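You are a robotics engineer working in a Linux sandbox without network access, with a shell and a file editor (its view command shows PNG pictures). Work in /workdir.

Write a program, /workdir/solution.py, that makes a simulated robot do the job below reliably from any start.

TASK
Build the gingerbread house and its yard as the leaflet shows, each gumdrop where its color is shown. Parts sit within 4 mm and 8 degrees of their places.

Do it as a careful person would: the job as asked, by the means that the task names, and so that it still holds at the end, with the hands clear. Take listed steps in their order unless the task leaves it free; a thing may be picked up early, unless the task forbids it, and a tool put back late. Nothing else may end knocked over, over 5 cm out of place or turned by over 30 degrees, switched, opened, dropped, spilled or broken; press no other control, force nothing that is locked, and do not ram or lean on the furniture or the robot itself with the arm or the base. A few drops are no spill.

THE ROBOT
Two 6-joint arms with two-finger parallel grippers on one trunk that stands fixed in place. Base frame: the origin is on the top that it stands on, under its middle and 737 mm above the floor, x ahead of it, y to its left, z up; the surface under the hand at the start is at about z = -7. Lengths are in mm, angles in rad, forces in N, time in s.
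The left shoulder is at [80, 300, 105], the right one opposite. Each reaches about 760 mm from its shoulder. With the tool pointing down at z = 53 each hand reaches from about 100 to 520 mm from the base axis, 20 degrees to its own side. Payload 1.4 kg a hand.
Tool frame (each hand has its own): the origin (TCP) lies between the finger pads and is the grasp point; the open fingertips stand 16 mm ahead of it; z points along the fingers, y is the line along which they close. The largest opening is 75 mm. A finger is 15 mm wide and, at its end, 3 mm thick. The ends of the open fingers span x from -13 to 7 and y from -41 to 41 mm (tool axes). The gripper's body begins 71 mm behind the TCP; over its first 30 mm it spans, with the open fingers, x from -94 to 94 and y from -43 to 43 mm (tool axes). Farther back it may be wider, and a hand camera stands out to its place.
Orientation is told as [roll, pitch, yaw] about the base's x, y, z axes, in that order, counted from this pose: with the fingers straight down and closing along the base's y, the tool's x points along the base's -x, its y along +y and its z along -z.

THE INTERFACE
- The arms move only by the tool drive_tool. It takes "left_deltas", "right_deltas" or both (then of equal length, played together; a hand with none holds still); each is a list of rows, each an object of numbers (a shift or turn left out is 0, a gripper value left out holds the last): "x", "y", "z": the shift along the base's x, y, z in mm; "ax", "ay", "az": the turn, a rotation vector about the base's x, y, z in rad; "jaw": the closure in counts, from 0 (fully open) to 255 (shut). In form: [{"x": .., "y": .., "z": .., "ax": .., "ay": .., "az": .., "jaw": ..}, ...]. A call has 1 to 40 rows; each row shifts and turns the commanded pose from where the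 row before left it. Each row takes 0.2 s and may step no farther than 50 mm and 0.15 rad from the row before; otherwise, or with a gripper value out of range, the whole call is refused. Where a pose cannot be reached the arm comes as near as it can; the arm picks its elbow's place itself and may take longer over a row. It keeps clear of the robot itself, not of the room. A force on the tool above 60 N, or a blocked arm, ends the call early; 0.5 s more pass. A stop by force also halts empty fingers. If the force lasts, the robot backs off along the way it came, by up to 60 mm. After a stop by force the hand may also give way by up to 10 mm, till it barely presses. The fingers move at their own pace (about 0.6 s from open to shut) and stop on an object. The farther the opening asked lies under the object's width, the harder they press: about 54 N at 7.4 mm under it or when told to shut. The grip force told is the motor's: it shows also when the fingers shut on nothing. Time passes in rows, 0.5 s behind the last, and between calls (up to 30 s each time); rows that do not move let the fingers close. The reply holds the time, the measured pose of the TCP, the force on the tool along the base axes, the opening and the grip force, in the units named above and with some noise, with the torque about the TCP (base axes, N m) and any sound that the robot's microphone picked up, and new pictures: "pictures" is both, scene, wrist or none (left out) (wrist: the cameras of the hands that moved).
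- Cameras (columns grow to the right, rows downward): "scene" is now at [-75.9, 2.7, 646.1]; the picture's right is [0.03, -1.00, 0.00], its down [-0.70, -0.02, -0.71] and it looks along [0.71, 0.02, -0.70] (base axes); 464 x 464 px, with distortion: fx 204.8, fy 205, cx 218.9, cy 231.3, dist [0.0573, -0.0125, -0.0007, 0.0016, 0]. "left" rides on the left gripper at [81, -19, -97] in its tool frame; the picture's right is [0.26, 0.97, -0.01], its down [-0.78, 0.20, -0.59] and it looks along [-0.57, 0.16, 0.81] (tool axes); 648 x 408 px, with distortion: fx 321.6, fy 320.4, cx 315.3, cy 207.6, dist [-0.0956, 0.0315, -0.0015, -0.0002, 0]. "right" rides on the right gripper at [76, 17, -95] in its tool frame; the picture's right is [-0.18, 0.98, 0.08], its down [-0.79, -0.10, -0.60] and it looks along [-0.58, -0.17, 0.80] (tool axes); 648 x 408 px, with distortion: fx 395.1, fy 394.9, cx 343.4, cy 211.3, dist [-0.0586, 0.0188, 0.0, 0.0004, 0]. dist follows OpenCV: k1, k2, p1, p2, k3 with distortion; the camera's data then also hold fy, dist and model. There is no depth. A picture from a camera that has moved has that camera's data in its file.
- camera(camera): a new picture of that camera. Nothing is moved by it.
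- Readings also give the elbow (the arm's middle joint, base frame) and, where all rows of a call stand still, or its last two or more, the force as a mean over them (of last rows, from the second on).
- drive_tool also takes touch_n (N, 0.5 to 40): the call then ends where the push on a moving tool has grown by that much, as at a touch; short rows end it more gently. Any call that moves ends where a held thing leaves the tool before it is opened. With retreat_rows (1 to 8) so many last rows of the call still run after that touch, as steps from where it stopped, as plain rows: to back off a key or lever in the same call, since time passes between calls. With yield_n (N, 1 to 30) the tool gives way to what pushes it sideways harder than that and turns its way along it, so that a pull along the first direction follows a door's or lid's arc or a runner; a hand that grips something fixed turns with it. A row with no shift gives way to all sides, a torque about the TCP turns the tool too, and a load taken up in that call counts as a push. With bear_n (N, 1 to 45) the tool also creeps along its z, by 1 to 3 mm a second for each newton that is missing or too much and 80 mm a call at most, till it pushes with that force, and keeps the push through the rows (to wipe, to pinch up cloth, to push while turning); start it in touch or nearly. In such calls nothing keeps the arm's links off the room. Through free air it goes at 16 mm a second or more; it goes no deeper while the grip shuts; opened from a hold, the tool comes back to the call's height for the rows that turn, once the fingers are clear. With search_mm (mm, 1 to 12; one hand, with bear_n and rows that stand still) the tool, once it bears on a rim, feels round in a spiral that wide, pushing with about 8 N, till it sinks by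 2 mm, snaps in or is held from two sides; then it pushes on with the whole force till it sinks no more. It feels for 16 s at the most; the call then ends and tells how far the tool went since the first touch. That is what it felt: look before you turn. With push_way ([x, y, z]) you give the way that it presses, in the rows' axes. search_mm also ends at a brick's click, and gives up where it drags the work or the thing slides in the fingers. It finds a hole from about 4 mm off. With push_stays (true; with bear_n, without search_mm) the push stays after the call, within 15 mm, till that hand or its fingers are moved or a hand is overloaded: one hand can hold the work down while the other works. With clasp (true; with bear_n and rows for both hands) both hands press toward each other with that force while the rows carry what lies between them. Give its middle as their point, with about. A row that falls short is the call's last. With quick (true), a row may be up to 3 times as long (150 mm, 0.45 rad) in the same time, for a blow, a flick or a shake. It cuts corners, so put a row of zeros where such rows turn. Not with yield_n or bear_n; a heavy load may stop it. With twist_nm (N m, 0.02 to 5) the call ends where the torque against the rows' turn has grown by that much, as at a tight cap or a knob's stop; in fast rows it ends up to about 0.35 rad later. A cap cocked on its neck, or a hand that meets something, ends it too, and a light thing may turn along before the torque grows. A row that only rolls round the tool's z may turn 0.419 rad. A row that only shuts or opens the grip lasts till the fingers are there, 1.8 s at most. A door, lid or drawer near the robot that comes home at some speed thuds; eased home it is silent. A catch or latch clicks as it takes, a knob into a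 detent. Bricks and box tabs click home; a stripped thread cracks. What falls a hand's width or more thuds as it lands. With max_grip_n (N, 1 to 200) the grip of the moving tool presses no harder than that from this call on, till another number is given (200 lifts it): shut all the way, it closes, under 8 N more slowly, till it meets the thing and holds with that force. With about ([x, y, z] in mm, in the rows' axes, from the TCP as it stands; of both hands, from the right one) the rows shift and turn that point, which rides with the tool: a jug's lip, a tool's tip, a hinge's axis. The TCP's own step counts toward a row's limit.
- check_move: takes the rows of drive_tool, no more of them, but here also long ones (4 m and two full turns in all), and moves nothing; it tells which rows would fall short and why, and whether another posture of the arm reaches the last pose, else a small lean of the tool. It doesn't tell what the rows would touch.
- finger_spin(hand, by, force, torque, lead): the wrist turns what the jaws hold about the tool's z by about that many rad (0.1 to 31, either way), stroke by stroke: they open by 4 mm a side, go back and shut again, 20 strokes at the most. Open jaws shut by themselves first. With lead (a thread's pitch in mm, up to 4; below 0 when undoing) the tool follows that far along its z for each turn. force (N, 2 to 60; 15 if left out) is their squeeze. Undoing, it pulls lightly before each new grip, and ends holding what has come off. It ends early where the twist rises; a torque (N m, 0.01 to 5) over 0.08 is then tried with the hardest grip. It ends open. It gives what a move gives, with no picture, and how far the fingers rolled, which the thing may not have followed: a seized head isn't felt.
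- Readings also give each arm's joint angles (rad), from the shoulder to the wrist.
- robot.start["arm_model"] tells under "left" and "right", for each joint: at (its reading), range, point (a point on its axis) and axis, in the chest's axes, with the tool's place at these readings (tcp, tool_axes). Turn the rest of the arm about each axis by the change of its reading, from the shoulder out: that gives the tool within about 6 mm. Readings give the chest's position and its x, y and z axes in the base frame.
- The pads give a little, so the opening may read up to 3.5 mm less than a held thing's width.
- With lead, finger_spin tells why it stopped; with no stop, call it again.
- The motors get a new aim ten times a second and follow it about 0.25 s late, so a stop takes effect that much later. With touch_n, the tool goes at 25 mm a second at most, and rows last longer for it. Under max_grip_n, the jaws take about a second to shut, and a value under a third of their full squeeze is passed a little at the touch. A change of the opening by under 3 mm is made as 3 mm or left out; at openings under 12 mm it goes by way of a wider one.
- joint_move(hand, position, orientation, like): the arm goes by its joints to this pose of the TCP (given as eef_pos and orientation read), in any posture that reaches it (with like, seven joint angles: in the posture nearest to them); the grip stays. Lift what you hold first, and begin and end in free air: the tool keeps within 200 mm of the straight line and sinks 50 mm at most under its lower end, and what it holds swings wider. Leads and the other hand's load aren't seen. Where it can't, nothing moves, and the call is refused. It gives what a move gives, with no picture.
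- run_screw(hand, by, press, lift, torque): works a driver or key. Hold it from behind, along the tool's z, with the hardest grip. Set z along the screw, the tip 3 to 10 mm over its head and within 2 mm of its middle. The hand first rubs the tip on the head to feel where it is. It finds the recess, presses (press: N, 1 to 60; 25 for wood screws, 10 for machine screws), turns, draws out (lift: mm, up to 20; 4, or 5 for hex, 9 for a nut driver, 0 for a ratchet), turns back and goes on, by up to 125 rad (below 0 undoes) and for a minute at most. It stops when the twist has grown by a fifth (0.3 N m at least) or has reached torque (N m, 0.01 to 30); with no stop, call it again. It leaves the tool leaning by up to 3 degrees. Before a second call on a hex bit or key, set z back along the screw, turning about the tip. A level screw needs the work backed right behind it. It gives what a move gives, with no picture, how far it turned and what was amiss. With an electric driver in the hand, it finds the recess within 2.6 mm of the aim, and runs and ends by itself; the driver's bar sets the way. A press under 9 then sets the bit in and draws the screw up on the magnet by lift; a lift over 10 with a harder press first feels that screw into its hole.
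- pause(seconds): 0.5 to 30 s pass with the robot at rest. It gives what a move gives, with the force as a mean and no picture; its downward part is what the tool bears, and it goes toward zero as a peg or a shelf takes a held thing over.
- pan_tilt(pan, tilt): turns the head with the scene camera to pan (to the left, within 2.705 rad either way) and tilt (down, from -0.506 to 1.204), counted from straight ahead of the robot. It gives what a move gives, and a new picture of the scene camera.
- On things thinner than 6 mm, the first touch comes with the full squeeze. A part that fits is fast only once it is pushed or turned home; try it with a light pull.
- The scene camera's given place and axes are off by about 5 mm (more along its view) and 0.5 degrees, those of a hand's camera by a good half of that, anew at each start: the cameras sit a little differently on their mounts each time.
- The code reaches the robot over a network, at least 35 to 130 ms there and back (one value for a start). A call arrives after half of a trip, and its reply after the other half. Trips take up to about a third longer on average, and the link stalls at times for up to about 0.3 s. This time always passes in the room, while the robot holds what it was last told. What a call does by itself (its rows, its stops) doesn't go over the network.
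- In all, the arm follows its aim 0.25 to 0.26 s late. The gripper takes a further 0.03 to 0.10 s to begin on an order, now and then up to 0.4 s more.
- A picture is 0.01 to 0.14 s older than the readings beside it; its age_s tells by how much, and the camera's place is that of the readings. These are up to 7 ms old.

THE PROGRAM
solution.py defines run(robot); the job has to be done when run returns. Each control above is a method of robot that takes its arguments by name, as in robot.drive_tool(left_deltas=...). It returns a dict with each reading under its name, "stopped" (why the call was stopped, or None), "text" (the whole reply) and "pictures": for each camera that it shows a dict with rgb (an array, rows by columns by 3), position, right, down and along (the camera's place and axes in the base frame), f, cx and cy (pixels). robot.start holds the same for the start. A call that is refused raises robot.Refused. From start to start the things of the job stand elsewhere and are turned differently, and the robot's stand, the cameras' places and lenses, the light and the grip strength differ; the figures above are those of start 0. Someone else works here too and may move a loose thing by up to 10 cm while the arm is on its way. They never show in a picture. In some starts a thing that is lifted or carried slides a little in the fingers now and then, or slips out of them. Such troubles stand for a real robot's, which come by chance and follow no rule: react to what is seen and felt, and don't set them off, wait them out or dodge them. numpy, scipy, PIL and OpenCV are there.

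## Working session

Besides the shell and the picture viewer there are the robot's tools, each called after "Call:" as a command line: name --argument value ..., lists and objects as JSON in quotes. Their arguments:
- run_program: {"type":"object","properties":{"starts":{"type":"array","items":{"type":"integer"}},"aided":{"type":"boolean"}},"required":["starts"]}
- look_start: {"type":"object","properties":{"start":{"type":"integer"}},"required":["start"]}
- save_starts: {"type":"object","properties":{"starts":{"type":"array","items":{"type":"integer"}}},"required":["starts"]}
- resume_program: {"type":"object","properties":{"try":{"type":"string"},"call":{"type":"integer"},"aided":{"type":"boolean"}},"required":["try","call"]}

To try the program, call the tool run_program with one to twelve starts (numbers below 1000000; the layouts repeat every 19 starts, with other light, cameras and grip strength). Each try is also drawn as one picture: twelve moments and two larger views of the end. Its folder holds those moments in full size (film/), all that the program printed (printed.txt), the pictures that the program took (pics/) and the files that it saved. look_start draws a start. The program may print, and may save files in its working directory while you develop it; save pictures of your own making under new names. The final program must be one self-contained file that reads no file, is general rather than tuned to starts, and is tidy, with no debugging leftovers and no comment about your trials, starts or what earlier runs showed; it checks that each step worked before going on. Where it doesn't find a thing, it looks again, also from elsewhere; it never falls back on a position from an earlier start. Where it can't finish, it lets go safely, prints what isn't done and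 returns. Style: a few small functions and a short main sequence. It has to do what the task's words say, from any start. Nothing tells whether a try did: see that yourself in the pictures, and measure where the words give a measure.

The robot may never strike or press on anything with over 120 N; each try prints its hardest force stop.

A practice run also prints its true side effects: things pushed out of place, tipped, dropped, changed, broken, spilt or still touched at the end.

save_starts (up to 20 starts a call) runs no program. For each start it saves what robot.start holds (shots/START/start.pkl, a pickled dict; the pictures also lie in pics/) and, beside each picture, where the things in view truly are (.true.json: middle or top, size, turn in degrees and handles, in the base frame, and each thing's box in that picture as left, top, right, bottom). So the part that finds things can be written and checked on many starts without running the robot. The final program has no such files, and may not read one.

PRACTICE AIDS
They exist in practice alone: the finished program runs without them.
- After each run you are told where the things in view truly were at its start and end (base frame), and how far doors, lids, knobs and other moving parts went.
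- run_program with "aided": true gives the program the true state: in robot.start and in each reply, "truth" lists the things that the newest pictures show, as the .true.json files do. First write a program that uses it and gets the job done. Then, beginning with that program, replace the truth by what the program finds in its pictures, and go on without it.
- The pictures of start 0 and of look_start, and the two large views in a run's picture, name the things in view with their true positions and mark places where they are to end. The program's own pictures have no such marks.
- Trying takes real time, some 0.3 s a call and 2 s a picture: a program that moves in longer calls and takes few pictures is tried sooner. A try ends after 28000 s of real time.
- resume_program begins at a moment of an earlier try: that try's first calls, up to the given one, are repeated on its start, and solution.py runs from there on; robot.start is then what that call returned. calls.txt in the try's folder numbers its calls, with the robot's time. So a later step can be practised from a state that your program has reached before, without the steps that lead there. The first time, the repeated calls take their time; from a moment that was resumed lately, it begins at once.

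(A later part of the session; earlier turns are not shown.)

Call:
run_program --starts '[22]' --aided true

```text
start 22: the program ran to its end; ended at 585 s after 310 calls; force stops 1, the hardest at 60 N; side effects: none; picture: runs/009_start22/film.png
truly, at the start (base frame, mm): gingerbread gable middle [369.0, 129.0, 59.0], turned 74.0 degrees; gingerbread wall middle [257.0, 138.0, 36.0], turned 85.0 degrees; gingerbread fence middle [407.0, 273.0, 20.0], turned 86.0 degrees; gingerbread tree middle [250.0, 285.0, 39.0], turned 99.0 degrees; gingerbread roof middle [219.0, -345.0, 22.0], turned 84.0 degrees; gingerbread gable middle [464.0, 121.0, 59.0], turned 85.0 degrees; gingerbread wall middle [326.0, 132.0, 36.0], turned 85.0 degrees; gingerbread fence middle [451.0, 272.0, 20.0], turned 97.0 degrees; gingerbread tree middle [314.0, 253.0, 39.0], turned 97.0 degrees; gingerbread roof middle [297.0, -351.0, 22.0], turned 86.0 degrees; chocolate ridge middle [383.0, -327.0, 17.0], turned 74.0 degrees; wafer chimney middle [161.0, -491.0, 25.0], turned 3.0 degrees; red gumdrop middle [158.0, -461.0, 13.0], turned -49.0 degrees; purple gumdrop middle [420.0, -482.0, 13.0], turned -32.0 degrees; pastry work board middle [336.0, -107.0, 4.0], turned -95.0 degrees; iced cake board middle [301.0, -104.0, 12.0], turned -95.0 degrees
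truly, at the end (base frame, mm): gingerbread gable middle [369.0, 128.0, 59.0], turned 74.0 degrees; gingerbread wall middle [261.0, 137.0, 36.0], turned 85.0 degrees; gingerbread fence middle [407.0, 272.0, 20.0], turned 85.0 degrees; gingerbread tree middle [249.0, 286.0, 39.0], turned 99.0 degrees; gingerbread roof middle [219.0, -345.0, 22.0], turned 84.0 degrees; gingerbread gable middle [464.0, 121.0, 59.0], turned 85.0 degrees; gingerbread wall middle [326.0, 132.0, 36.0], turned 85.0 degrees; gingerbread fence middle [451.0, 272.0, 20.0], turned 97.0 degrees; gingerbread tree middle [313.0, 253.0, 39.0], turned 97.0 degrees; gingerbread roof middle [297.0, -352.0, 22.0], turned 86.0 degrees; chocolate ridge middle [374.0, -330.0, 13.0], turned 81.0 degrees; yellow gumdrop middle [317.0, -520.0, 13.0], turned 33.0 degrees; purple gumdrop middle [420.0, -482.0, 13.0], turned -32.0 degrees; marzipan pumpkin middle [249.0, -458.0, 17.0], turned -71.0 degrees; iced cake board middle [301.0, -104.0, 12.0], turned -95.0 degrees; pastry work board middle [336.0, -107.0, 4.0], turned -95.0 degrees
skip 5 -1.4215234136621073 [-56.47  25.83 137.41]
left [0.48 0.49 0.6  0.56 0.53 0.57 0.5 ] [0.48 0.19 0.39 0.27 0.33 0.38 0.36] [-0.18  0.73  0.12] [ 0.01  0.    0.   -0.06 -0.01  0.06] 1.018982649747112
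right [0.64 0.6  0.67 0.66 0.67 0.69 0.63 0.66] [0.14 0.28 0.18 0.28 0.15 0.28 0.17 0.41] [ 0.81 -0.79  0.64] [ 0.01  0.    0.01  0.03 -0.02 -0.01] 1.0330331730138544
unreach -0.3 -0.5 1.7
unreach -0.3 -0.5 1.7
roof 0.4130140827373694
  [-1.19  0.11 -1.96] [-1.  1.  2.]  [-0.33  0.14 -1.18] [-1. -0. -1.]  [-0.37  0.07 -0.77] [-1.  1. -0.]  [-0.26  0.17 -0.73] [-1.  5. -1.]  [-0.26  0.24 -0.65] [ 3.  4. -0.]  [-0.15  0.19 -0.73] [ 2.  5. -0.]
18.5 15.6
unreach 0 -1.2 -1.5
ridge 0.4203666592427543
  [-0.07 -0.15 -2.37] [ 5.  7. -4.]  [-0.05 -0.15 -2.27] [ 5.  7. -3.]  [-0.18 -0.09 -2.17] [-3.  2. -1.]  [-0.19  0.01 -2.07] [-3.  2. -1.]  [-0.45  0.57 -2.2 ] [1. 2. 9.]  [-0.27  0.24 -2.  ] [-1.  1.  2.]
21.4 15.3
unreach 0 -1.2 -1.5
wall 0.20240710994087924
  [ 0.52  2.21 -1.05] [-2.  4.  6.]  [ 0.06  1.03 -0.37] [-2.  5.  6.]  [-0.51  0.02  0.53] [ 2. -4. -3.]  [-0.55 -0.87  0.9 ] [ 1. -0. -2.]  [-0.48 -0.91  0.9 ] [ 1. -0. -2.]  [ 0.04 -0.8   0.71] [ 1. -0. -1.]
5.3 23.8
tree 0.20240279302611894
  [ 1.38  1.32 -2.48] [-2.  8.  4.]  [ 1.09  1.33 -0.14] [2. 1. 5.]  [0.82 0.34 0.5 ] [ 1. -3.  3.]  [0.52 0.4  0.5 ] [ 1. -3.  3.]  [-0.72  0.62  0.65] [ 2. -0.  3.]  [-0.35  0.02  0.35] [ 1.  1. -0.]
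5.1 23.5
fence 0.2566897781882611
  [ 0.52  2.95 -3.76] [1. 7. 9.]  [ 0.27  0.61 -0.73] [1. 9. 9.]  [1.07 0.16 0.29] [-2.  2.  3.]  [0.14 0.22 0.48] [-1. -5. -1.]  [-0.07  0.25  0.48] [-1. -5. -1.]  [0.41 0.1  1.25] [ 4. -5.  2.]
5.3 21.2
gable 0.08585979764429709
  [-2.81  0.87 -1.77] [ 6.  9. -4.]  [-0.37 -0.05  1.89] [ 1. -5. -7.]  [-0.65 -0.05  1.77] [ 2. -1. -1.]  [-0.43 -0.11  1.07] [ 2. -1. -1.]  [-0.43 -0.11  1.07] [ 2. -1. -1.]  [-0.43 -0.11  1.07] [ 2. -1. -1.]
5.3 22.9
```

```bash
cd /workdir && ls && ls src exp dev tmp runs && cat mk.sh && wc -l src/* exp/* && cat src/00_head.py src/10_geom.py src/20_view.py
```

```text
dev
exp
mk.sh
pics
runs
shots
solution.py
src
start0
tmp
dev:
cake.pkl
cakefit.py
core.py
kinfit.py
kinfit2.py
mounts.pkl
poses.pkl
sol.py
t1.py
t2.py

exp:
common.py
e1.py
rec.py

runs:
002_start1
003_start1
004_start8
006_start21
006_start36
006_start8
007_start21
008_start22
009_start22

src:
00_head.py
10_geom.py
20_view.py
30_cake.py
40_fit.py
50_arm.py

tmp:
a.png
cam.py
explib.py
findcake.py
grid.py
kin.py
kin2.py
mont.py
tab.py
tab.txt
#!/bin/bash
cd /workdir; cat src/*.py "$@" > solution.py; python3 -c "import ast;ast.parse(open('/workdir/solution.py').read())"; cat src/*.py > dev/sol.py
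   22 src/00_head.py
  103 src/10_geom.py
   49 src/20_view.py
   89 src/30_cake.py
   77 src/40_fit.py
  133 src/50_arm.py
   47 exp/common.py
   43 exp/e1.py
   13 exp/rec.py
  576 total
"""Build the gingerbread house and its yard with two arms and their hand cameras.

Everything is reckoned in the cake board's frame (mm): the origin is the middle of the icing,
x points away from the robot, y to the left and z up. The icing beads serve as the target on
which the arms are calibrated. Parts are found and measured by fitting their shapes to pictures.
"""
import itertools
from types import SimpleNamespace

import cv2
import numpy as np
from numpy.linalg import inv, norm
from scipy.spatial import cKDTree
from scipy.spatial.transform import Rotation

X, Y, Z = np.eye(3)


class Trouble(Exception):
    """A step did not work; the message tells why."""


# ---------------------------------------------------------------- geometry

def pose(shift=(0, 0, 0), turn=(0, 0, 0)):
    """4x4 poses from shifts and rotation vectors; leading axes are broadcast."""
    shift, turn = np.broadcast_arrays(np.array(shift, float), np.array(turn, float))
    out = np.tile(np.eye(4), shift.shape[:-1] + (1, 1))
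    out[..., :3, :3] = Rotation.from_rotvec(turn.reshape(-1, 3).copy()).as_matrix().reshape(turn.shape + (3,))
    out[..., :3, 3] = shift
    return out


def turned(axis, angle):
    return pose(turn=np.multiply.outer(angle, axis))


def twist(frame):
    """Shift and rotation vector of poses, as six numbers each."""
    turn = Rotation.from_matrix(frame[..., :3, :3].reshape(-1, 3, 3)).as_rotvec()
    return np.concatenate([frame[..., :3, 3], turn.reshape(frame.shape[:-2] + (3,))], -1)


def step_between(start, end):
    """Shift and turn from one pose to another, in the axes that both are given in."""
    step = twist(end @ inv(start))
    step[..., :3] = end[..., :3, 3] - start[..., :3, 3]
    return step


def stepped(start, step):
    end = pose(turn=step[..., 3:]) @ start
    end[..., :3, 3] = start[..., :3, 3] + step[..., :3]
    return end


def carry(frame, points):
    """Points given in a frame (or in each of many), told in the frame's parent."""
    return np.asarray(points) @ np.swapaxes(frame[..., :3, :3], -1, -2) + frame[..., None, :3, 3]


def unit(vectors):
    return vectors / (norm(vectors, axis=-1, keepdims=True) + 1e-12)


def grid(*axes):
    """All combinations of the given values, one to a row."""
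    return np.stack(np.meshgrid(*axes, indexing="ij"), -1).reshape(-1, len(axes)).astype(float)


def solve(slopes, wanted, weights, sigma):
    """Weighted least squares with a prior of zero +- sigma; gives the answer and its information."""
    information = slopes.T @ (slopes * weights[:, None])
    prior = np.diag(np.asarray(sigma, float) ** -2)
    return np.linalg.solve(information + prior, slopes.T @ (weights * wanted)), information


# ---------------------------------------------------------------- arm kinematics

AXES = np.array([Z, Y, Y, Y, X, Z])
LINKS = np.array([[20, 0, 0], [0, 0, 264], [245, 0, 60], [0, 0, -74], [0, 0, 0], [-44, 0, -166.3]])
JOINT_RANGE = np.array([[-2.0, -1.535, -1.535, -3.1, -1.535, -2.059], [2.0, 2.059, 1.483, -0.035, 1.535, 2.059]])
FINGERS_DOWN = pose(turn=np.pi * Y)
HAND_MASS_CENTRE = np.array([[-43.0, 0, -131]])
SAG_PER_LEVER = np.array([0, 2.4e-5, 4e-6, 5.2e-5, 1.8e-5, 0])
WRIST_PLAY = np.array([0, 0, 0, 0.0026, 0.0033, 0])
SHOULDER_PLAY = 0.0021


def link_frames(joints):
    """The six joint frames and the tool frame, seen from the shoulder."""
    frame, frames = np.eye(4), []
    for i in range(6):
        frames.append(frame @ turned(AXES[i], joints[..., i]))
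        frame = frames[-1] @ pose(LINKS[i])
    return np.stack(frames + [frame @ FINGERS_DOWN], -3)


def joint_angles(tool):
    """Joint angles for tool poses seen from the shoulder, and the margin to the arm's limits."""
    hand = tool @ FINGERS_DOWN @ pose(-LINKS[5])
    x, y, z = np.moveaxis(hand[..., :3, 3], -1, 0)
    swing = np.arctan2(y, x)
    wrist = turned(Z, -swing) @ hand
    pitch = np.arctan2(wrist[..., 0, 2], wrist[..., 2, 2])
    side, roll = -np.arcsin(np.clip(wrist[..., 1, 2], -1, 1)), np.arctan2(wrist[..., 1, 0], wrist[..., 1, 1])
    out, up = np.hypot(x, y) - LINKS[0, 0] - LINKS[3, 2] * np.sin(pitch), z - LINKS[3, 2] * np.cos(pitch)
    upper, fore = norm(LINKS[1]), norm(LINKS[2])
    stretch = (out ** 2 + up ** 2 - upper ** 2 - fore ** 2) / (2 * upper * fore)
    fold = np.arccos(np.clip(stretch, -1, 1))
    lift = np.arctan2(out, up) - np.arctan2(fore * np.sin(fold), upper + fore * np.cos(fold))
    elbow = fold - np.arctan2(LINKS[2, 0], LINKS[2, 2])
    joints = np.stack([swing, lift, elbow, pitch - lift - elbow, side, roll], -1)
    margin = np.minimum(joints - JOINT_RANGE[0], JOINT_RANGE[1] - joints).min(-1)
    return joints, np.minimum(margin, 0.98 - stretch)


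def sag(joints):
    """How far the hand's weight turns each joint beyond its reading."""
    frames = link_frames(joints)
    arms = carry(frames[..., 6, :, :], HAND_MASS_CENTRE) - frames[..., :6, :3, 3]
    levers = (np.cross(arms, -Z) * np.einsum("...ijk,ik->...ij", frames[..., :6, :3, :3], AXES)).sum(-1)
    return SAG_PER_LEVER * levers + WRIST_PLAY * np.tanh(levers / 7.5)


# ---------------------------------------------------------------- pictures

def sample(image, pixels, border=cv2.BORDER_CONSTANT):
    """The image's values at pixel positions of any array shape."""
    flat = np.float32(pixels).reshape(-1, 2)
    padded = np.pad(flat, ((0, -len(flat) % 1024 + 1024), (0, 0))).reshape(-1, 1024, 2)
    values = cv2.remap(image, padded, None, cv2.INTER_LINEAR, borderMode=border)
    return values.reshape((-1,) + image.shape[2:])[:len(flat)].reshape(pixels.shape[:-1] + image.shape[2:])


class View:
    """A picture with its lens and its camera's pose."""

    def __init__(self, picture):
        self.rgb = picture["rgb"]
        axes = Rotation.from_matrix(np.transpose([picture["right"], picture["down"], picture["along"]]))
        self.pose = self.reading = pose(picture["position"], axes.as_rotvec())
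        self.focal = np.array([picture["f"], picture.get("fy", picture["f"])])
        self.centre = np.array([picture["cx"], picture["cy"]])
        self.distortion = np.array(picture.get("dist", np.zeros(5)), float)
        self.log = np.log(cv2.GaussianBlur(np.float32(self.rgb), (0, 0), 0.7) + 10)
        self.free = np.ones(self.rgb.shape[:2], np.float32)

    @property
    def eye(self):
        return self.pose[:3, 3]

    def depth(self, points):
        return (points - self.eye) @ self.pose[:3, 2]

    def pixels(self, points):
        seen = (points - self.eye) @ self.pose[:3, :3]
        x, y = np.moveaxis(seen[..., :2], -1, 0) / np.maximum(seen[..., 2], 1e-3 + norm(seen[..., :2], axis=-1) / 4)
        k1, k2, p1, p2, k3 = self.distortion
        r = np.minimum(x * x + y * y, 3)
        gain = 1 + r * (k1 + r * (k2 + r * k3))
        bent = [x * gain + 2 * p1 * x * y + p2 * (r + 2 * x * x), y * gain + 2 * p2 * x * y + p1 * (r + 2 * y * y)]
        return np.stack(bent, -1) * self.focal + self.centre

    def slopes(self, points, pivot):
        """How the points' pixels move with each of the six small motions of the pivot frame."""
        steps = np.diag([1e-2] * 3 + [1e-4] * 3)
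        moved = carry(pivot @ pose(steps[:, :3], steps[:, 3:]) @ inv(pivot), points)
        return np.moveaxis(self.pixels(moved) - self.pixels(points), 0, -1) / steps.diagonal()

    def shows(self, points):
        return sample(self.free, self.pixels(points)) > 0.99
```

```bash
cd /workdir && cat src/30_cake.py src/40_fit.py
```

```text
# ---------------------------------------------------------------- the cake board

ICING_HALF = (105.8, 125.0)
GABLE_X = (69.3, -11.65)
HOUSE_X = 28.83
TREE_AT, FENCE_AT, PUMPKIN_AT = (28.83, 100.2), (-88.7, 78.95), (-43.45, -78.9)
GUMDROPS_AT = grid((-48.25, -84.85), (19.25, -19.25))


def groove(x, y, half, count, stop):
    """Beads (x, y, z, radius, half height) of two rows with a stop at each end."""
    spots = np.r_[grid((-6.35, 6.35), np.linspace(-half, half, count)), grid((-2.9, 2.9), (-stop, stop))]
    return np.c_[spots + (x, y), np.tile((3.66, 3.0, 3.97), (len(spots), 1))]


def ring(x, y, radius, count):
    angles = np.arange(count) * 2 * np.pi / count
    return np.c_[x + radius * np.sin(angles), y - radius * np.cos(angles), np.tile((2.3, 2.6, 2.7), (count, 1))]


def bead_heights(beads, points, eye):
    """At what share of its height a bead is met on the way from each point to the eye; 0 if none is."""
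    radii = beads[:, [3, 3, 4]]
    start, way = (points[:, None] - beads[:, :3]) / radii, unit((eye - points)[:, None] / radii)
    along = -(start * way).sum(-1)
    inside = 0.98 - (start * start).sum(-1) + along * along
    heights = (along + np.sqrt(abs(inside))) * way[..., 2] * radii[:, 2] / (beads[:, 2] + beads[:, 4])
    return np.where(inside > 0, heights, 0).max(1).clip(0)


class Cake:
    """The iced board with its piped beads, at a given scale of the kit."""

    def __init__(self, scale):
        groups = [groove(x, 0, 25.95, 12, 67.4) for x in GABLE_X] + [ring(*PUMPKIN_AT, 12.9, 17)]
        groups += [ring(x, y, 11.5, 15) for x, y in GUMDROPS_AT]
        for side in (1, -1):
            groups.append(groove(TREE_AT[0], side * TREE_AT[1], 6.9, 4, 14.35))
            groups.append(groove(FENCE_AT[0], side * FENCE_AT[1], 21.2, 10, 35.65))
        self.scale, self.groups = scale, [beads * scale for beads in groups]
        self.corners = np.array([[1, 1, 0], [-1, 1, 0], [-1, -1, 0], [1, -1, 0]]) * (*ICING_HALF, 0) * scale

    def patches(self, eye):
        """For each group of beads: points on the icing, and how bright each looks from the eye."""
        for beads in self.groups:
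            low, high = beads.min(0) - 12, beads.max(0) + 12
            points = grid(np.arange(low[0], high[0], 2), np.arange(low[1], high[1], 2), [0])
            gaps = norm(points[:, None, :2] - beads[:, :2], axis=2)
            points, gaps = points[gaps.min(1) < 12], gaps[gaps.min(1) < 12]
            shade = 1 - 0.7 * np.tanh(0.5 * np.exp(-gaps ** 2 / 50).sum(1))
            heights = bead_heights(beads, points, eye)
            yield points, np.where(heights > 0, 0.25 + 0.7 * heights ** 2, shade)

    def contour(self, eye):
        """Points and tangents of the beads' outlines and of the icing's far edges."""
        found = []
        angles = np.arange(10)[:, None] * np.pi / 5
        for beads in self.groups:
            radii = beads[:, None, [3, 3, 4]]
            way = unit((eye - beads[:, None, :3]) / radii)
            across = unit(np.cross(way, (0.3, 0.1, 0)))
            rim = across * np.cos(angles) + np.cross(way, across) * np.sin(angles)
            edge = np.concatenate([beads[:, None, :3] + rim * radii, np.cross(way, rim) * radii], 2).reshape(-1, 6)
            found.append(edge[(edge[:, 2] > 0.7) & (bead_heights(beads, edge[:, :3], eye) == 0)])
        for start, end in zip(self.corners, np.roll(self.corners, -1, 0)):
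            if np.cross(end - start, eye - start)[2] > 0:
                found.append(np.c_[np.linspace(start, end, 62)[1:-1], np.tile(end - start, (60, 1))])
        found = np.vstack(found)
        return found[:, :3], unit(found[:, 3:])


def find_cake(view):
    """The cake board's rough pose in the base frame: a rectangle that is bluer than the wood round it."""
    blueness = view.log[..., 2] - view.log[..., 0]
    spots = grid(np.arange(-300, 301, 2), np.arange(-360, 361, 2), [0])
    best = (0, None)
    for yaw in np.radians(np.arange(-20, 21)):
        frame = pose((320, 0, 13), yaw * Z)
        top = sample(blueness, view.pixels(carry(frame, spots))).reshape(301, 361)
        rises = [cv2.blur((np.roll(top, -2, axis) - np.roll(top, 2, axis)).clip(-0.3, 0.3), size)
                 for axis, size in enumerate([(121, 1), (1, 101)])]
        for scale in np.arange(0.94, 1.07, 0.015):
            halves = np.int32((np.add(ICING_HALF, 5) * scale / 2).round())
            score = sum(np.roll(rises[i], halves[i], i) - np.roll(rises[i], -halves[i], i) for i in (0, 1))
            if score.max() > best[0]:
                best = (score.max(), frame @ pose(spots[score.argmax()]))
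    return best[1]


# ---------------------------------------------------------------- fitting shapes to pictures

ACROSS = np.arange(-10, 10.1, 0.5)


def edge_evidence(view, points, tangents):
    """Image normals of a contour, and how much of an edge the picture has at each step along them."""
    pixels = view.pixels(points)
    along = unit(view.pixels(points + 0.1 * tangents) - pixels)
    normals = along[:, ::-1] * (1, -1)
    lines = pixels[:, None] + ACROSS[:, None] * normals[:, None]
    profile = sum(sample(view.log, lines + k * along[:, None], cv2.BORDER_REPLICATE) for k in (-1, 0, 1)) / 3
    rise = np.sqrt((np.gradient(profile, 0.5, axis=1) ** 2).mean(2))
    peak = (rise >= np.roll(rise, 1, 1)) & (rise >= np.roll(rise, -1, 1)) & (abs(ACROSS) < ACROSS[-1])
    return normals, cv2.GaussianBlur(np.float32(peak * (rise / (rise + 0.03)) ** 2), (5, 1), 0.8)


def align(contours, pivot, sigma, spreads=(2, 1.4, 1, 0.8)):
    """The small motion that lays contours (view, points, tangents) on the pictures' edges."""
    slopes, evidence = [np.zeros((0, 6))], [np.zeros((0, len(ACROSS)))]
    for view, points, tangents in contours:
        if len(points):
            normals, found = edge_evidence(view, points, tangents)
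            slopes.append(np.einsum("nai,na->ni", view.slopes(points, pivot), normals))
            evidence.append(found)
    slopes, evidence, step = np.vstack(slopes), np.vstack(evidence), np.zeros(6)
    for spread in np.repeat(spreads, 4):
        pull = evidence * np.exp(-0.5 * ((ACROSS - (slopes @ step)[:, None]) / spread) ** 2) / spread + 1e-12
        step, information = solve(slopes, pull @ ACROSS / pull.sum(1), pull.sum(1) / 15, sigma)
    return SimpleNamespace(motion=pivot @ pose(step[:3], step[3:]) @ inv(pivot), information=information,
                           count=len(pull), quality=pull.sum() / (len(pull) + 10))


def match_beads(view, cake, reach, stride):
    """For each group of beads in sight: its middle, its weight and its likeness at shifts in the picture."""
    grey = cv2.GaussianBlur(view.log.mean(2), (0, 0), 0.7 * stride)
    shifts = grid(*[np.arange(-reach, reach + 1, stride)] * 2)
    found = []
    for points, brightness in cake.patches(view.eye):
        shown = view.shows(points)
        if shown.sum() >= 120:
            seen = sample(grey, view.pixels(points[shown])[:, None] + shifts, cv2.BORDER_REPLICATE)
            seen -= seen.mean(0)
            likeness = unit(brightness[shown] - brightness[shown].mean()) @ seen
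            likeness /= np.sqrt((seen ** 2).sum(0) + len(seen) * 0.03 ** 2)
            found.append((points[shown].mean(0), min(1, shown.sum() / 400), likeness))
    return (shifts, *map(np.array, zip(*found))) if found else None


def shift_camera(view, middles, shifts, weights, sigma):
    """Move the view's camera so that most of the middles show shifted as told."""
    slopes, trust = view.slopes(middles, view.pose), weights
    for _ in range(6):
        step = solve(slopes.reshape(-1, 6), shifts.ravel(), 2 * trust.repeat(2), sigma)[0]
        trust = weights / (1 + ((slopes @ step - shifts) ** 2).sum(1) / 4)
    view.pose = view.pose @ inv(pose(step[:3], step[3:]))


def locate_camera(view, cake, searches, sigma):
    """Correct the view's pose by the beads that it shows; searches are (reach, stride) in pixels."""
    for reach, stride in searches:
        matches = match_beads(view, cake, reach, stride)
        if matches:
            shifts, middles, weights, likeness = matches
            if reach > 30:
                side = 2 * reach // stride + 1
                near = [cv2.dilate(row.reshape(side, side), np.ones((3, 3))).ravel() for row in likeness]
                likeness[:] = weights @ (near + 0.3 * likeness) / weights.sum()
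            shift_camera(view, middles, shifts[likeness.argmax(1)], weights * likeness.max(1).clip(0) ** 2, sigma)
    for spreads in ((2, 1.4, 1), (1, 0.8)):
        points, tangents = cake.contour(view.eye)
        shown = view.shows(points)
        fit = align([(view, points[shown], tangents[shown])], view.pose, sigma, spreads)
        view.pose = inv(fit.motion) @ view.pose
    return fit
```

```bash
cd /workdir && cat src/50_arm.py exp/rec.py exp/common.py exp/e1.py; cat tmp/mont.py tmp/grid.py tmp/tab.py
```

```text
# ---------------------------------------------------------------- an arm

CALIBRATION_SIGMA = np.r_[[12] * 3, [0.015] * 3, [3] * 3, [0.005] * 3, 0.015, 0.01, 0.015, [0.04] * 3, 0.04]


class Arm:
    """One arm: its calibration against the cake board, its readings and its moves."""

    def __init__(self, robot, side, cake_pose):
        self.robot, self.side, self.sign = robot, side, 1 if side == "left" else -1
        shoulder = np.add(robot.start["chest position"], np.multiply(robot.start["arm_model"][side]["point"][0], X + Y))
        self.shoulder = pose(shoulder)
        self.reply = robot.start
        self.aim = self.tool_reading()
        self.joints, self.play = self.joints_read(self.aim), 0.0
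        self.given = inv(cake_pose @ pose(turn=0.017 * Y)) @ self.shoulder, inv(self.aim) @ View(robot.start["pictures"][side]).reading
        self.errors, self.sightings = np.zeros(19), []
        self.adopt(self.errors)

    def adopt(self, errors):
        self.base = pose(errors[0:3], errors[3:6]) @ self.given[0]
        self.mount = self.given[1] @ pose(errors[6:9], errors[9:12])
        self.offsets, self.scale = errors[12:18], 1 + errors[18]

    def tool_reading(self):
        turn = Rotation.from_euler("xyz", self.reply[self.side + "_orientation"]).as_rotvec()
        return pose(self.reply[self.side + "_eef_pos"], turn) @ FINGERS_DOWN

    def joints_read(self, reading):
        return joint_angles(inv(self.shoulder) @ reading)[0]

    def frames(self, joints):
        """Where the joints and the tool truly are at these readings."""
        return self.base @ link_frames(joints + self.offsets + sag(joints))

    def joints_for(self, tools):
        """The readings at which the tool truly is at these poses, and the margin to the limits."""
        joints = joint_angles(inv(self.base) @ tools)[0] - self.offsets
        joints = joints - sag(joints)
        missed = norm(self.frames(joints)[..., 6, :3, 3] - tools[..., :3, 3], axis=-1)
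        margin = np.minimum(joints - JOINT_RANGE[0], JOINT_RANGE[1] - joints).min(-1)
        return joints, np.minimum(margin, joints[..., 2] + 1.1) - (missed > 1)

    @property
    def true_joints(self):
        return self.joints - self.play * np.eye(6)[0]

    @property
    def tool(self):
        return self.frames(self.true_joints)[6]

    @property
    def opening(self):
        return self.reply[self.side + "_opening"]

    def note(self, reading):
        joints = self.joints_read(reading)
        self.play = np.clip(self.play + joints[0] - self.joints[0], -SHOULDER_PLAY, SHOULDER_PLAY)
        self.joints = joints

    def calibrate(self):
        """Fit the arm's errors and the kit's scale to the camera poses measured so far."""
        joints, measured, roots = map(np.array, zip(*self.sightings))

        def misfit(errors):
            self.adopt(errors)
            cameras = self.frames(joints)[:, 6] @ self.mount
            cameras[:, :3, 3] /= self.scale
            return np.einsum("nij,nj->ni", roots, twist(inv(measured) @ cameras)).ravel()

        for _ in range(3):
            now = misfit(self.errors)
            slopes = np.transpose([misfit(self.errors + step) - now for step in np.diag(CALIBRATION_SIGMA * 1e-3)])
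            slopes /= CALIBRATION_SIGMA * 1e-3
            wanted, weights = slopes @ self.errors - now, np.ones(len(now))
            for _ in range(6):
                errors = solve(slopes, wanted, weights, CALIBRATION_SIGMA)[0]
                misses = ((slopes @ errors - wanted).reshape(-1, 6) ** 2).mean(1)
                weights = (1 / (1 + misses / 3)).repeat(6)
            self.errors = errors
        self.adopt(self.errors)
        return np.sqrt(misses)

    def add_sighting(self, view, information, scale):
        measured = view.pose.copy()
        measured[:3, 3] /= scale
        doubt = inv(information / 2 + 1e-6 * np.eye(6)) + np.diag([0.25] * 3 + [0.001] * 3) ** 2
        self.sightings.append((view.joints, measured, np.linalg.cholesky(inv(doubt)).T))

    def picture(self):
        view = View(self.robot.camera(camera=self.side)["pictures"][self.side])
        self.note(view.reading @ inv(self.given[1]))
        view.joints, view.pose = self.true_joints, self.tool @ self.mount
        return view

    def send(self, rows, **options):
        """Play rows of drive_tool; False if the arm was stopped or fell short."""
        for first in range(0, len(rows), 40):
            self.reply = self.robot.drive_tool(**{self.side + "_deltas": rows[first:first + 40]}, **options)
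            self.note(self.tool_reading())
            if self.reply["stopped"] or "out of reach" in self.reply["text"]:
                self.aim = self.tool_reading()
                return False
        return True

    def follow(self, path, **options):
        """Drive through a path of joint readings, one row for each."""
        aims = np.r_[[self.aim], self.shoulder @ link_frames(path)[:, 6]]
        self.aim = aims[-1]
        steps = step_between(aims[:-1], aims[1:])
        return self.send([dict(zip(("x", "y", "z", "ax", "ay", "az"), map(float, step))) for step in steps] + [{}], **options)

    def swing_to(self, joints, pace=1.0):
        """Go to these readings along a straight line in joint space, easing in and out."""
        start = self.joints_read(self.aim)
        tools = link_frames(np.linspace(start, joints, 13))[:, 6]
        steps = step_between(tools[:-1], tools[1:]) * 12
        rows = int(max(norm(steps[:, :3], axis=1).max() / 29, norm(steps[:, 3:], axis=1).max() / 0.09) / pace) + 1
        share = 0.5 - 0.5 * np.cos(np.pi * np.arange(1, rows + 1) / rows)
        return self.follow(start + share[:, None] * (joints - start))

    def slide_to(self, tool, stride=8.0, **options):
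        """Take the tool to a pose along a straight line."""
        start = self.frames(self.joints_read(self.aim))[6]
        step = step_between(start, tool)
        rows = int(max(norm(step[:3]) / stride, norm(step[3:]) / 0.06)) + 1
        return self.follow(self.joints_for(stepped(start, np.linspace(0, step, rows + 1)[1:]))[0], **options)

    def set_jaws(self, opening, force=200, wait=0):
        jaw = float(np.clip(255 * (1 - opening / 75), 0, 255))
        return self.send([{"jaw": jaw}] + [{}] * wait, max_grip_n=force)




import pickle as _pk, time as _time
class Rec:
    """records all replies for offline work"""
    def __init__(s, robot):
        s._r=robot; s.start=robot.start; s.Refused=robot.Refused; s.log=[('start',{},robot.start)]; s.notes=[]
    def __getattr__(s,name):
        def f(**kw):
            r=getattr(s._r,name)(**kw); s.log.append((name,kw,r)); return r
        return f
    def truth(s):
        return next((r['truth'] for _,_,r in reversed(s.log) if r.get('truth')),None)
np.set_printoptions(precision=2,suppress=True,linewidth=170)
SHOTS=[]
def shot(arm,tag,**kw):
    v=arm.picture(); r=arm.robot.log[-1][2]
    SHOTS.append(dict(tag=tag,side=arm.side,picture=r['pictures'][arm.side],pose=v.pose,tool=arm.tool,opening=arm.opening,truth=r.get('truth'),joints=v.joints,**kw))
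    P=np.array([[x,y*(w+arm.opening/2),z] for y in (1,-1) for x,w,z in ((18,9,20),(-20,9,18),(-5,32,-50),(-80,36,-50),(-2,50,-70),(-90,50,-100),(-2,50,-100))])
    cv2.fillConvexPoly(v.free,cv2.convexHull(np.int32(v.pixels(carry(arm.tool,P)))),0)
    return v
def home(arm): arm.swing_to(np.array([0.15*arm.sign,-0.3,-0.05,-0.3,0,0]))
def aimed(arm,turns,point,dist):
    way=(turns@arm.mount)[...,:3,:3]@unit(np.array([0,-.2,1]))
    T=turns.copy(); T[...,:3,3]=point-way*dist-(turns@arm.mount)[...,:3,3]; return T,way
def look(arm,point,d0,dist,zmin=140,rmin=170):
    g=grid(np.arange(-1.6,.4,.1),np.arange(-1,1.01,.1),np.arange(-1.9,2,.15))
    az=np.arctan2(*(np.array(point)-arm.base[:3,3])[[1,0]])
    T,way=aimed(arm,turned(Z,az)@turned(Y,g[:,0])@turned(X,g[:,1])@turned(Z,g[:,2])@FINGERS_DOWN,np.array(point),dist)
    q,m=arm.joints_for(T); C=(T@arm.mount)[:,:3,3]
    ok=(m>.04)&(T[:,2,3]>zmin)&(C[:,2]>zmin+10)&(norm((C-arm.base[:3,3])[:,:2],axis=1)>rmin)&(arm.frames(q)[:,4,2,3]>zmin+40)&(q[:,2]<.9)
    c=np.arccos((way@unit(np.array(d0,float))).clip(-1,1))+.05*abs(q[:,5])+10*~ok
    if c.min()>5: print('no view',point); return False
    r=arm.swing_to(q[c.argmin()])
    if not r: print('short',arm.reply['text'][-400:-150])
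    return r
def startup(robot):
    cp=find_cake(View(robot.start['pictures']['scene']))
    arms=[Arm(robot,s,cp) for s in ('left','right')]
    for a in arms:
        a.swing_to(a.joints+[0,-.35,.1,-.15,0,0]); home(a); a.set_jaws(0)
    for a in arms:
        az=np.arctan2(*(-a.base[[1,0],3])); Q=[]
        for i,(p,sd,r,d) in enumerate(((-.2,0,0,310),(-.5,0,.3,290),(-.45,-.45,1.4,270),(-.5,.45,-1.4,270),(-.3,.3,-.7,250),(0,0,0,250),(-.4,-.2,.9,260),(-.5,-.1,-1.7,270))):
            for d in range(d,500,5):
                T=aimed(a,turned(Z,az)@turned(Y,p)@turned(X,sd)@turned(Z,r)@FINGERS_DOWN,np.array([-10,0,0]),d)[0]
                if T[2,3]>135: break
            q,m=a.joints_for(T)
            if m<.02 or T[2,3]<120: print('skip',i,m,T[:3,3]); continue
            a.swing_to(q); v=shot(a,'cake'); cake=Cake(a.scale)
            f=locate_camera(v,cake,((60,3),(16,2),(5,1))[len(a.sightings)>3:],[6]*3+[.06]*3); Q.append(f.quality)
            if f.quality>.4: a.add_sighting(v,f.information,cake.scale); res=a.calibrate()
        print(a.side,np.array(Q),res,a.errors[6:9],a.offsets,a.scale); home(a)
    return arms
def run(robot):
    robot=Rec(robot); arms=None
    try:
        arms=startup(robot); main(robot,*arms)
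    finally:
        _pk.dump((SHOTS,[(a.base,a.mount,a.offsets,a.scale) for a in arms or []]),open('shots.pkl','wb'))
def settle(a,T,n=6,show=False):
    tgt=T
    for i in range(n):
        e=step_between(a.tool,T)
        if show: print(' ',e[:3],(e[3:]*1000).round(),end='')
        if norm(e[:3])<.6 and not show: break
        tgt=stepped(tgt,e*.6); a.slide_to(tgt)
    if show: print()
def main(robot,L,R):
    Wc=inv(pose([301,-104,12],np.radians(-5)*Z)); loc=lambda p:carry(Wc,[p])[0]
    # gripper seen by the other camera
    P=np.array([0,90,200.])
    def show(a,az,pitch,roll,P):
        q,m=a.joints_for(pose(P)@turned(Z,az)@turned(Y,pitch)@turned(Z,roll)@FINGERS_DOWN)
        if m<.02: print('unreach',az,pitch,roll); return False
        return a.swing_to(q)
    L.set_jaws(75); show(L,-.3,-.5,0,P)
    for d in ([0.1,1,-.25],[.8,.8,-.6]):
        look(R,P+[-10,0,40],d,230)
        for roll in (-1.9,-1.4,-.9,-.4,0.2,.7,1.3,1.7):
            if show(L,-.3,-.5,roll,P): shot(R,'finger',other=L.frames(L.true_joints),oopen=L.opening)
    home(R); home(L)
    def grab(a,b,name,T,P,poses,open_=40,force=20):
        a.set_jaws(open_); up=pose(50*Z)@T
        q,m=a.joints_for(up); print(name,m)
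        a.swing_to(a.joints_for(pose(110*Z)@T@pose(turn=(T[:3,:3].T@(-.4*Y))))[0]); a.swing_to(q); shot(a,'pre'+name)
        a.slide_to(T); settle(a,T,show=True); shot(a,'at'+name)
        a.set_jaws(0,force); print(a.opening,a.reply[a.side+'_grip_force']); shot(a,'grip'+name); a.slide_to(up)
        a.swing_to(a.joints+[0,-.45,.1,-.2,0,0])
        for i,p in enumerate(poses):
            if not show(a,*p,P): continue
            if i==0: look(b,P,[0.1,a.sign,-.15],190); shot(a,'held'+name)
            shot(b,name,other=a.frames(a.true_joints),oopen=a.opening)
        home(b); a.swing_to(q+[0,-.45,.1,-.2,0,0]); a.swing_to(q); a.slide_to(T); settle(a,T); a.set_jaws(open_); a.slide_to(up); a.swing_to(q+[0,-.45,.1,-.2,0,0]); home(a); a.set_jaws(0)
    L.set_jaws(0)
    P=np.array([0,-30,200.]); poses=((.6,-.6,0),(.6,-.6,1.2),(1.2,-1.3,0),(1.2,-1.3,1.5),(0,-1.2,0),(0,-1.2,1.5),(0,-1.2,-1.5))
    grab(R,L,'roof',pose(loc([297,-351,33]))@turned(Z,.02)@FINGERS_DOWN,P,poses)
    grab(R,L,'ridge',pose(loc([383,-327,25]))@turned(Z,1.57-.19)@FINGERS_DOWN,P,poses)
    P=np.array([0,110,200.]); poses=((0,-.5,0),(-.5,-.5,0),(0,-.5,.6))
    grab(L,R,'wall',pose(loc([257,138,62]))@turned(Z,-1.57)@FINGERS_DOWN,P,poses)
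    grab(L,R,'tree',pose(loc([250,285,58]))@turned(Z,-1.57+.24)@FINGERS_DOWN,P,poses)
    grab(L,R,'fence',pose(loc([407,273,32]))@turned(Z,-1.57)@FINGERS_DOWN,P,poses,30)
    grab(L,R,'gable',pose(loc([369,129,92]))@turned(Z,-1.57-.19)@turned(Y,-.5)@FINGERS_DOWN,P,((0,-1,0),(-.5,-1,0),(0,-1,.6)))
import pickle,sys,cv2,numpy as np
def pics(run):
    L=pickle.load(open(f'/workdir/runs/{run}/log.pkl','rb'))
    return [(t,c,p) for t,_,r in L[1:] for c,p in r['pictures'].items()]
def mont(ims,cols,out,scale=1):
    ims=[cv2.resize(np.ascontiguousarray(i),None,fx=scale,fy=scale,interpolation=cv2.INTER_CUBIC if scale>1 else cv2.INTER_AREA) for i in ims]
    H=max(i.shape[0] for i in ims);W=max(i.shape[1] for i in ims)
    ims=[np.pad(i,((0,H-i.shape[0]),(0,W-i.shape[1]),(0,0))) for i in ims]
    while len(ims)%cols: ims.append(ims[0]*0)
    cv2.imwrite(out,np.vstack([np.hstack(ims[k:k+cols]) for k in range(0,len(ims),cols)])[:,:,::-1])
if __name__=='__main__':
    P=pics(sys.argv[1]); idx=eval(sys.argv[2])
    mont([P[i][2]['rgb'][::-1,::-1] for i in idx],int(sys.argv[3]),'/workdir/tmp/a.png',float(sys.argv[4]))
import cv2,numpy as np
def grid(im,x0,y0,k,step=10,sx=1,sy=1,lab=20):
    """im px (j,i) ~ (x0+sx*j/k, y0+sy*i/k)"""
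    im=np.ascontiguousarray(im); o=im.copy(); H,W=im.shape[:2]
    for v in range(-1000,1000,step):
        j=int(round((v-x0)*k*sx)); i=int(round((v-y0)*k*sy))
        if 0<=j<W: cv2.line(o,(j,0),(j,H),(0,80,255),1)
        if 0<=i<H: cv2.line(o,(0,i),(W,i),(0,80,255),1)
    im=cv2.addWeighted(im,.75,o,.25,0)
    for v in range(-1000,1000,lab):
        j=int(round((v-x0)*k*sx)); i=int(round((v-y0)*k*sy))
        if 0<=j<W: cv2.putText(im,str(v),(j-8,12),0,.4,(0,0,255),1)
        if 0<=i<H: cv2.putText(im,str(v),(0,i+4),0,.4,(0,0,255),1)
    return im
import json,pickle,numpy as np,sys
def things(s):
    T={}
    for c in ['scene','left','right']:
        for t in json.load(open(f'/workdir/shots/{s}/pics/000_{c}.true.json'))['things']:
            T[(t['name'],tuple(t['centre']))]=t
    return [T[k] for k in sorted(T)]
if __name__=='__main__':
  for s in map(int,sys.argv[1:]):
    print('==',s,'; '.join(f"{t['name'].replace('gingerbread ','')} {[int(a) for a in t['centre']]} {int(t['size'][0])} y{int(t['yaw'])}"+(f" t{t['tilt']}" if t['tilt'] else '') for t in things(s)))
```

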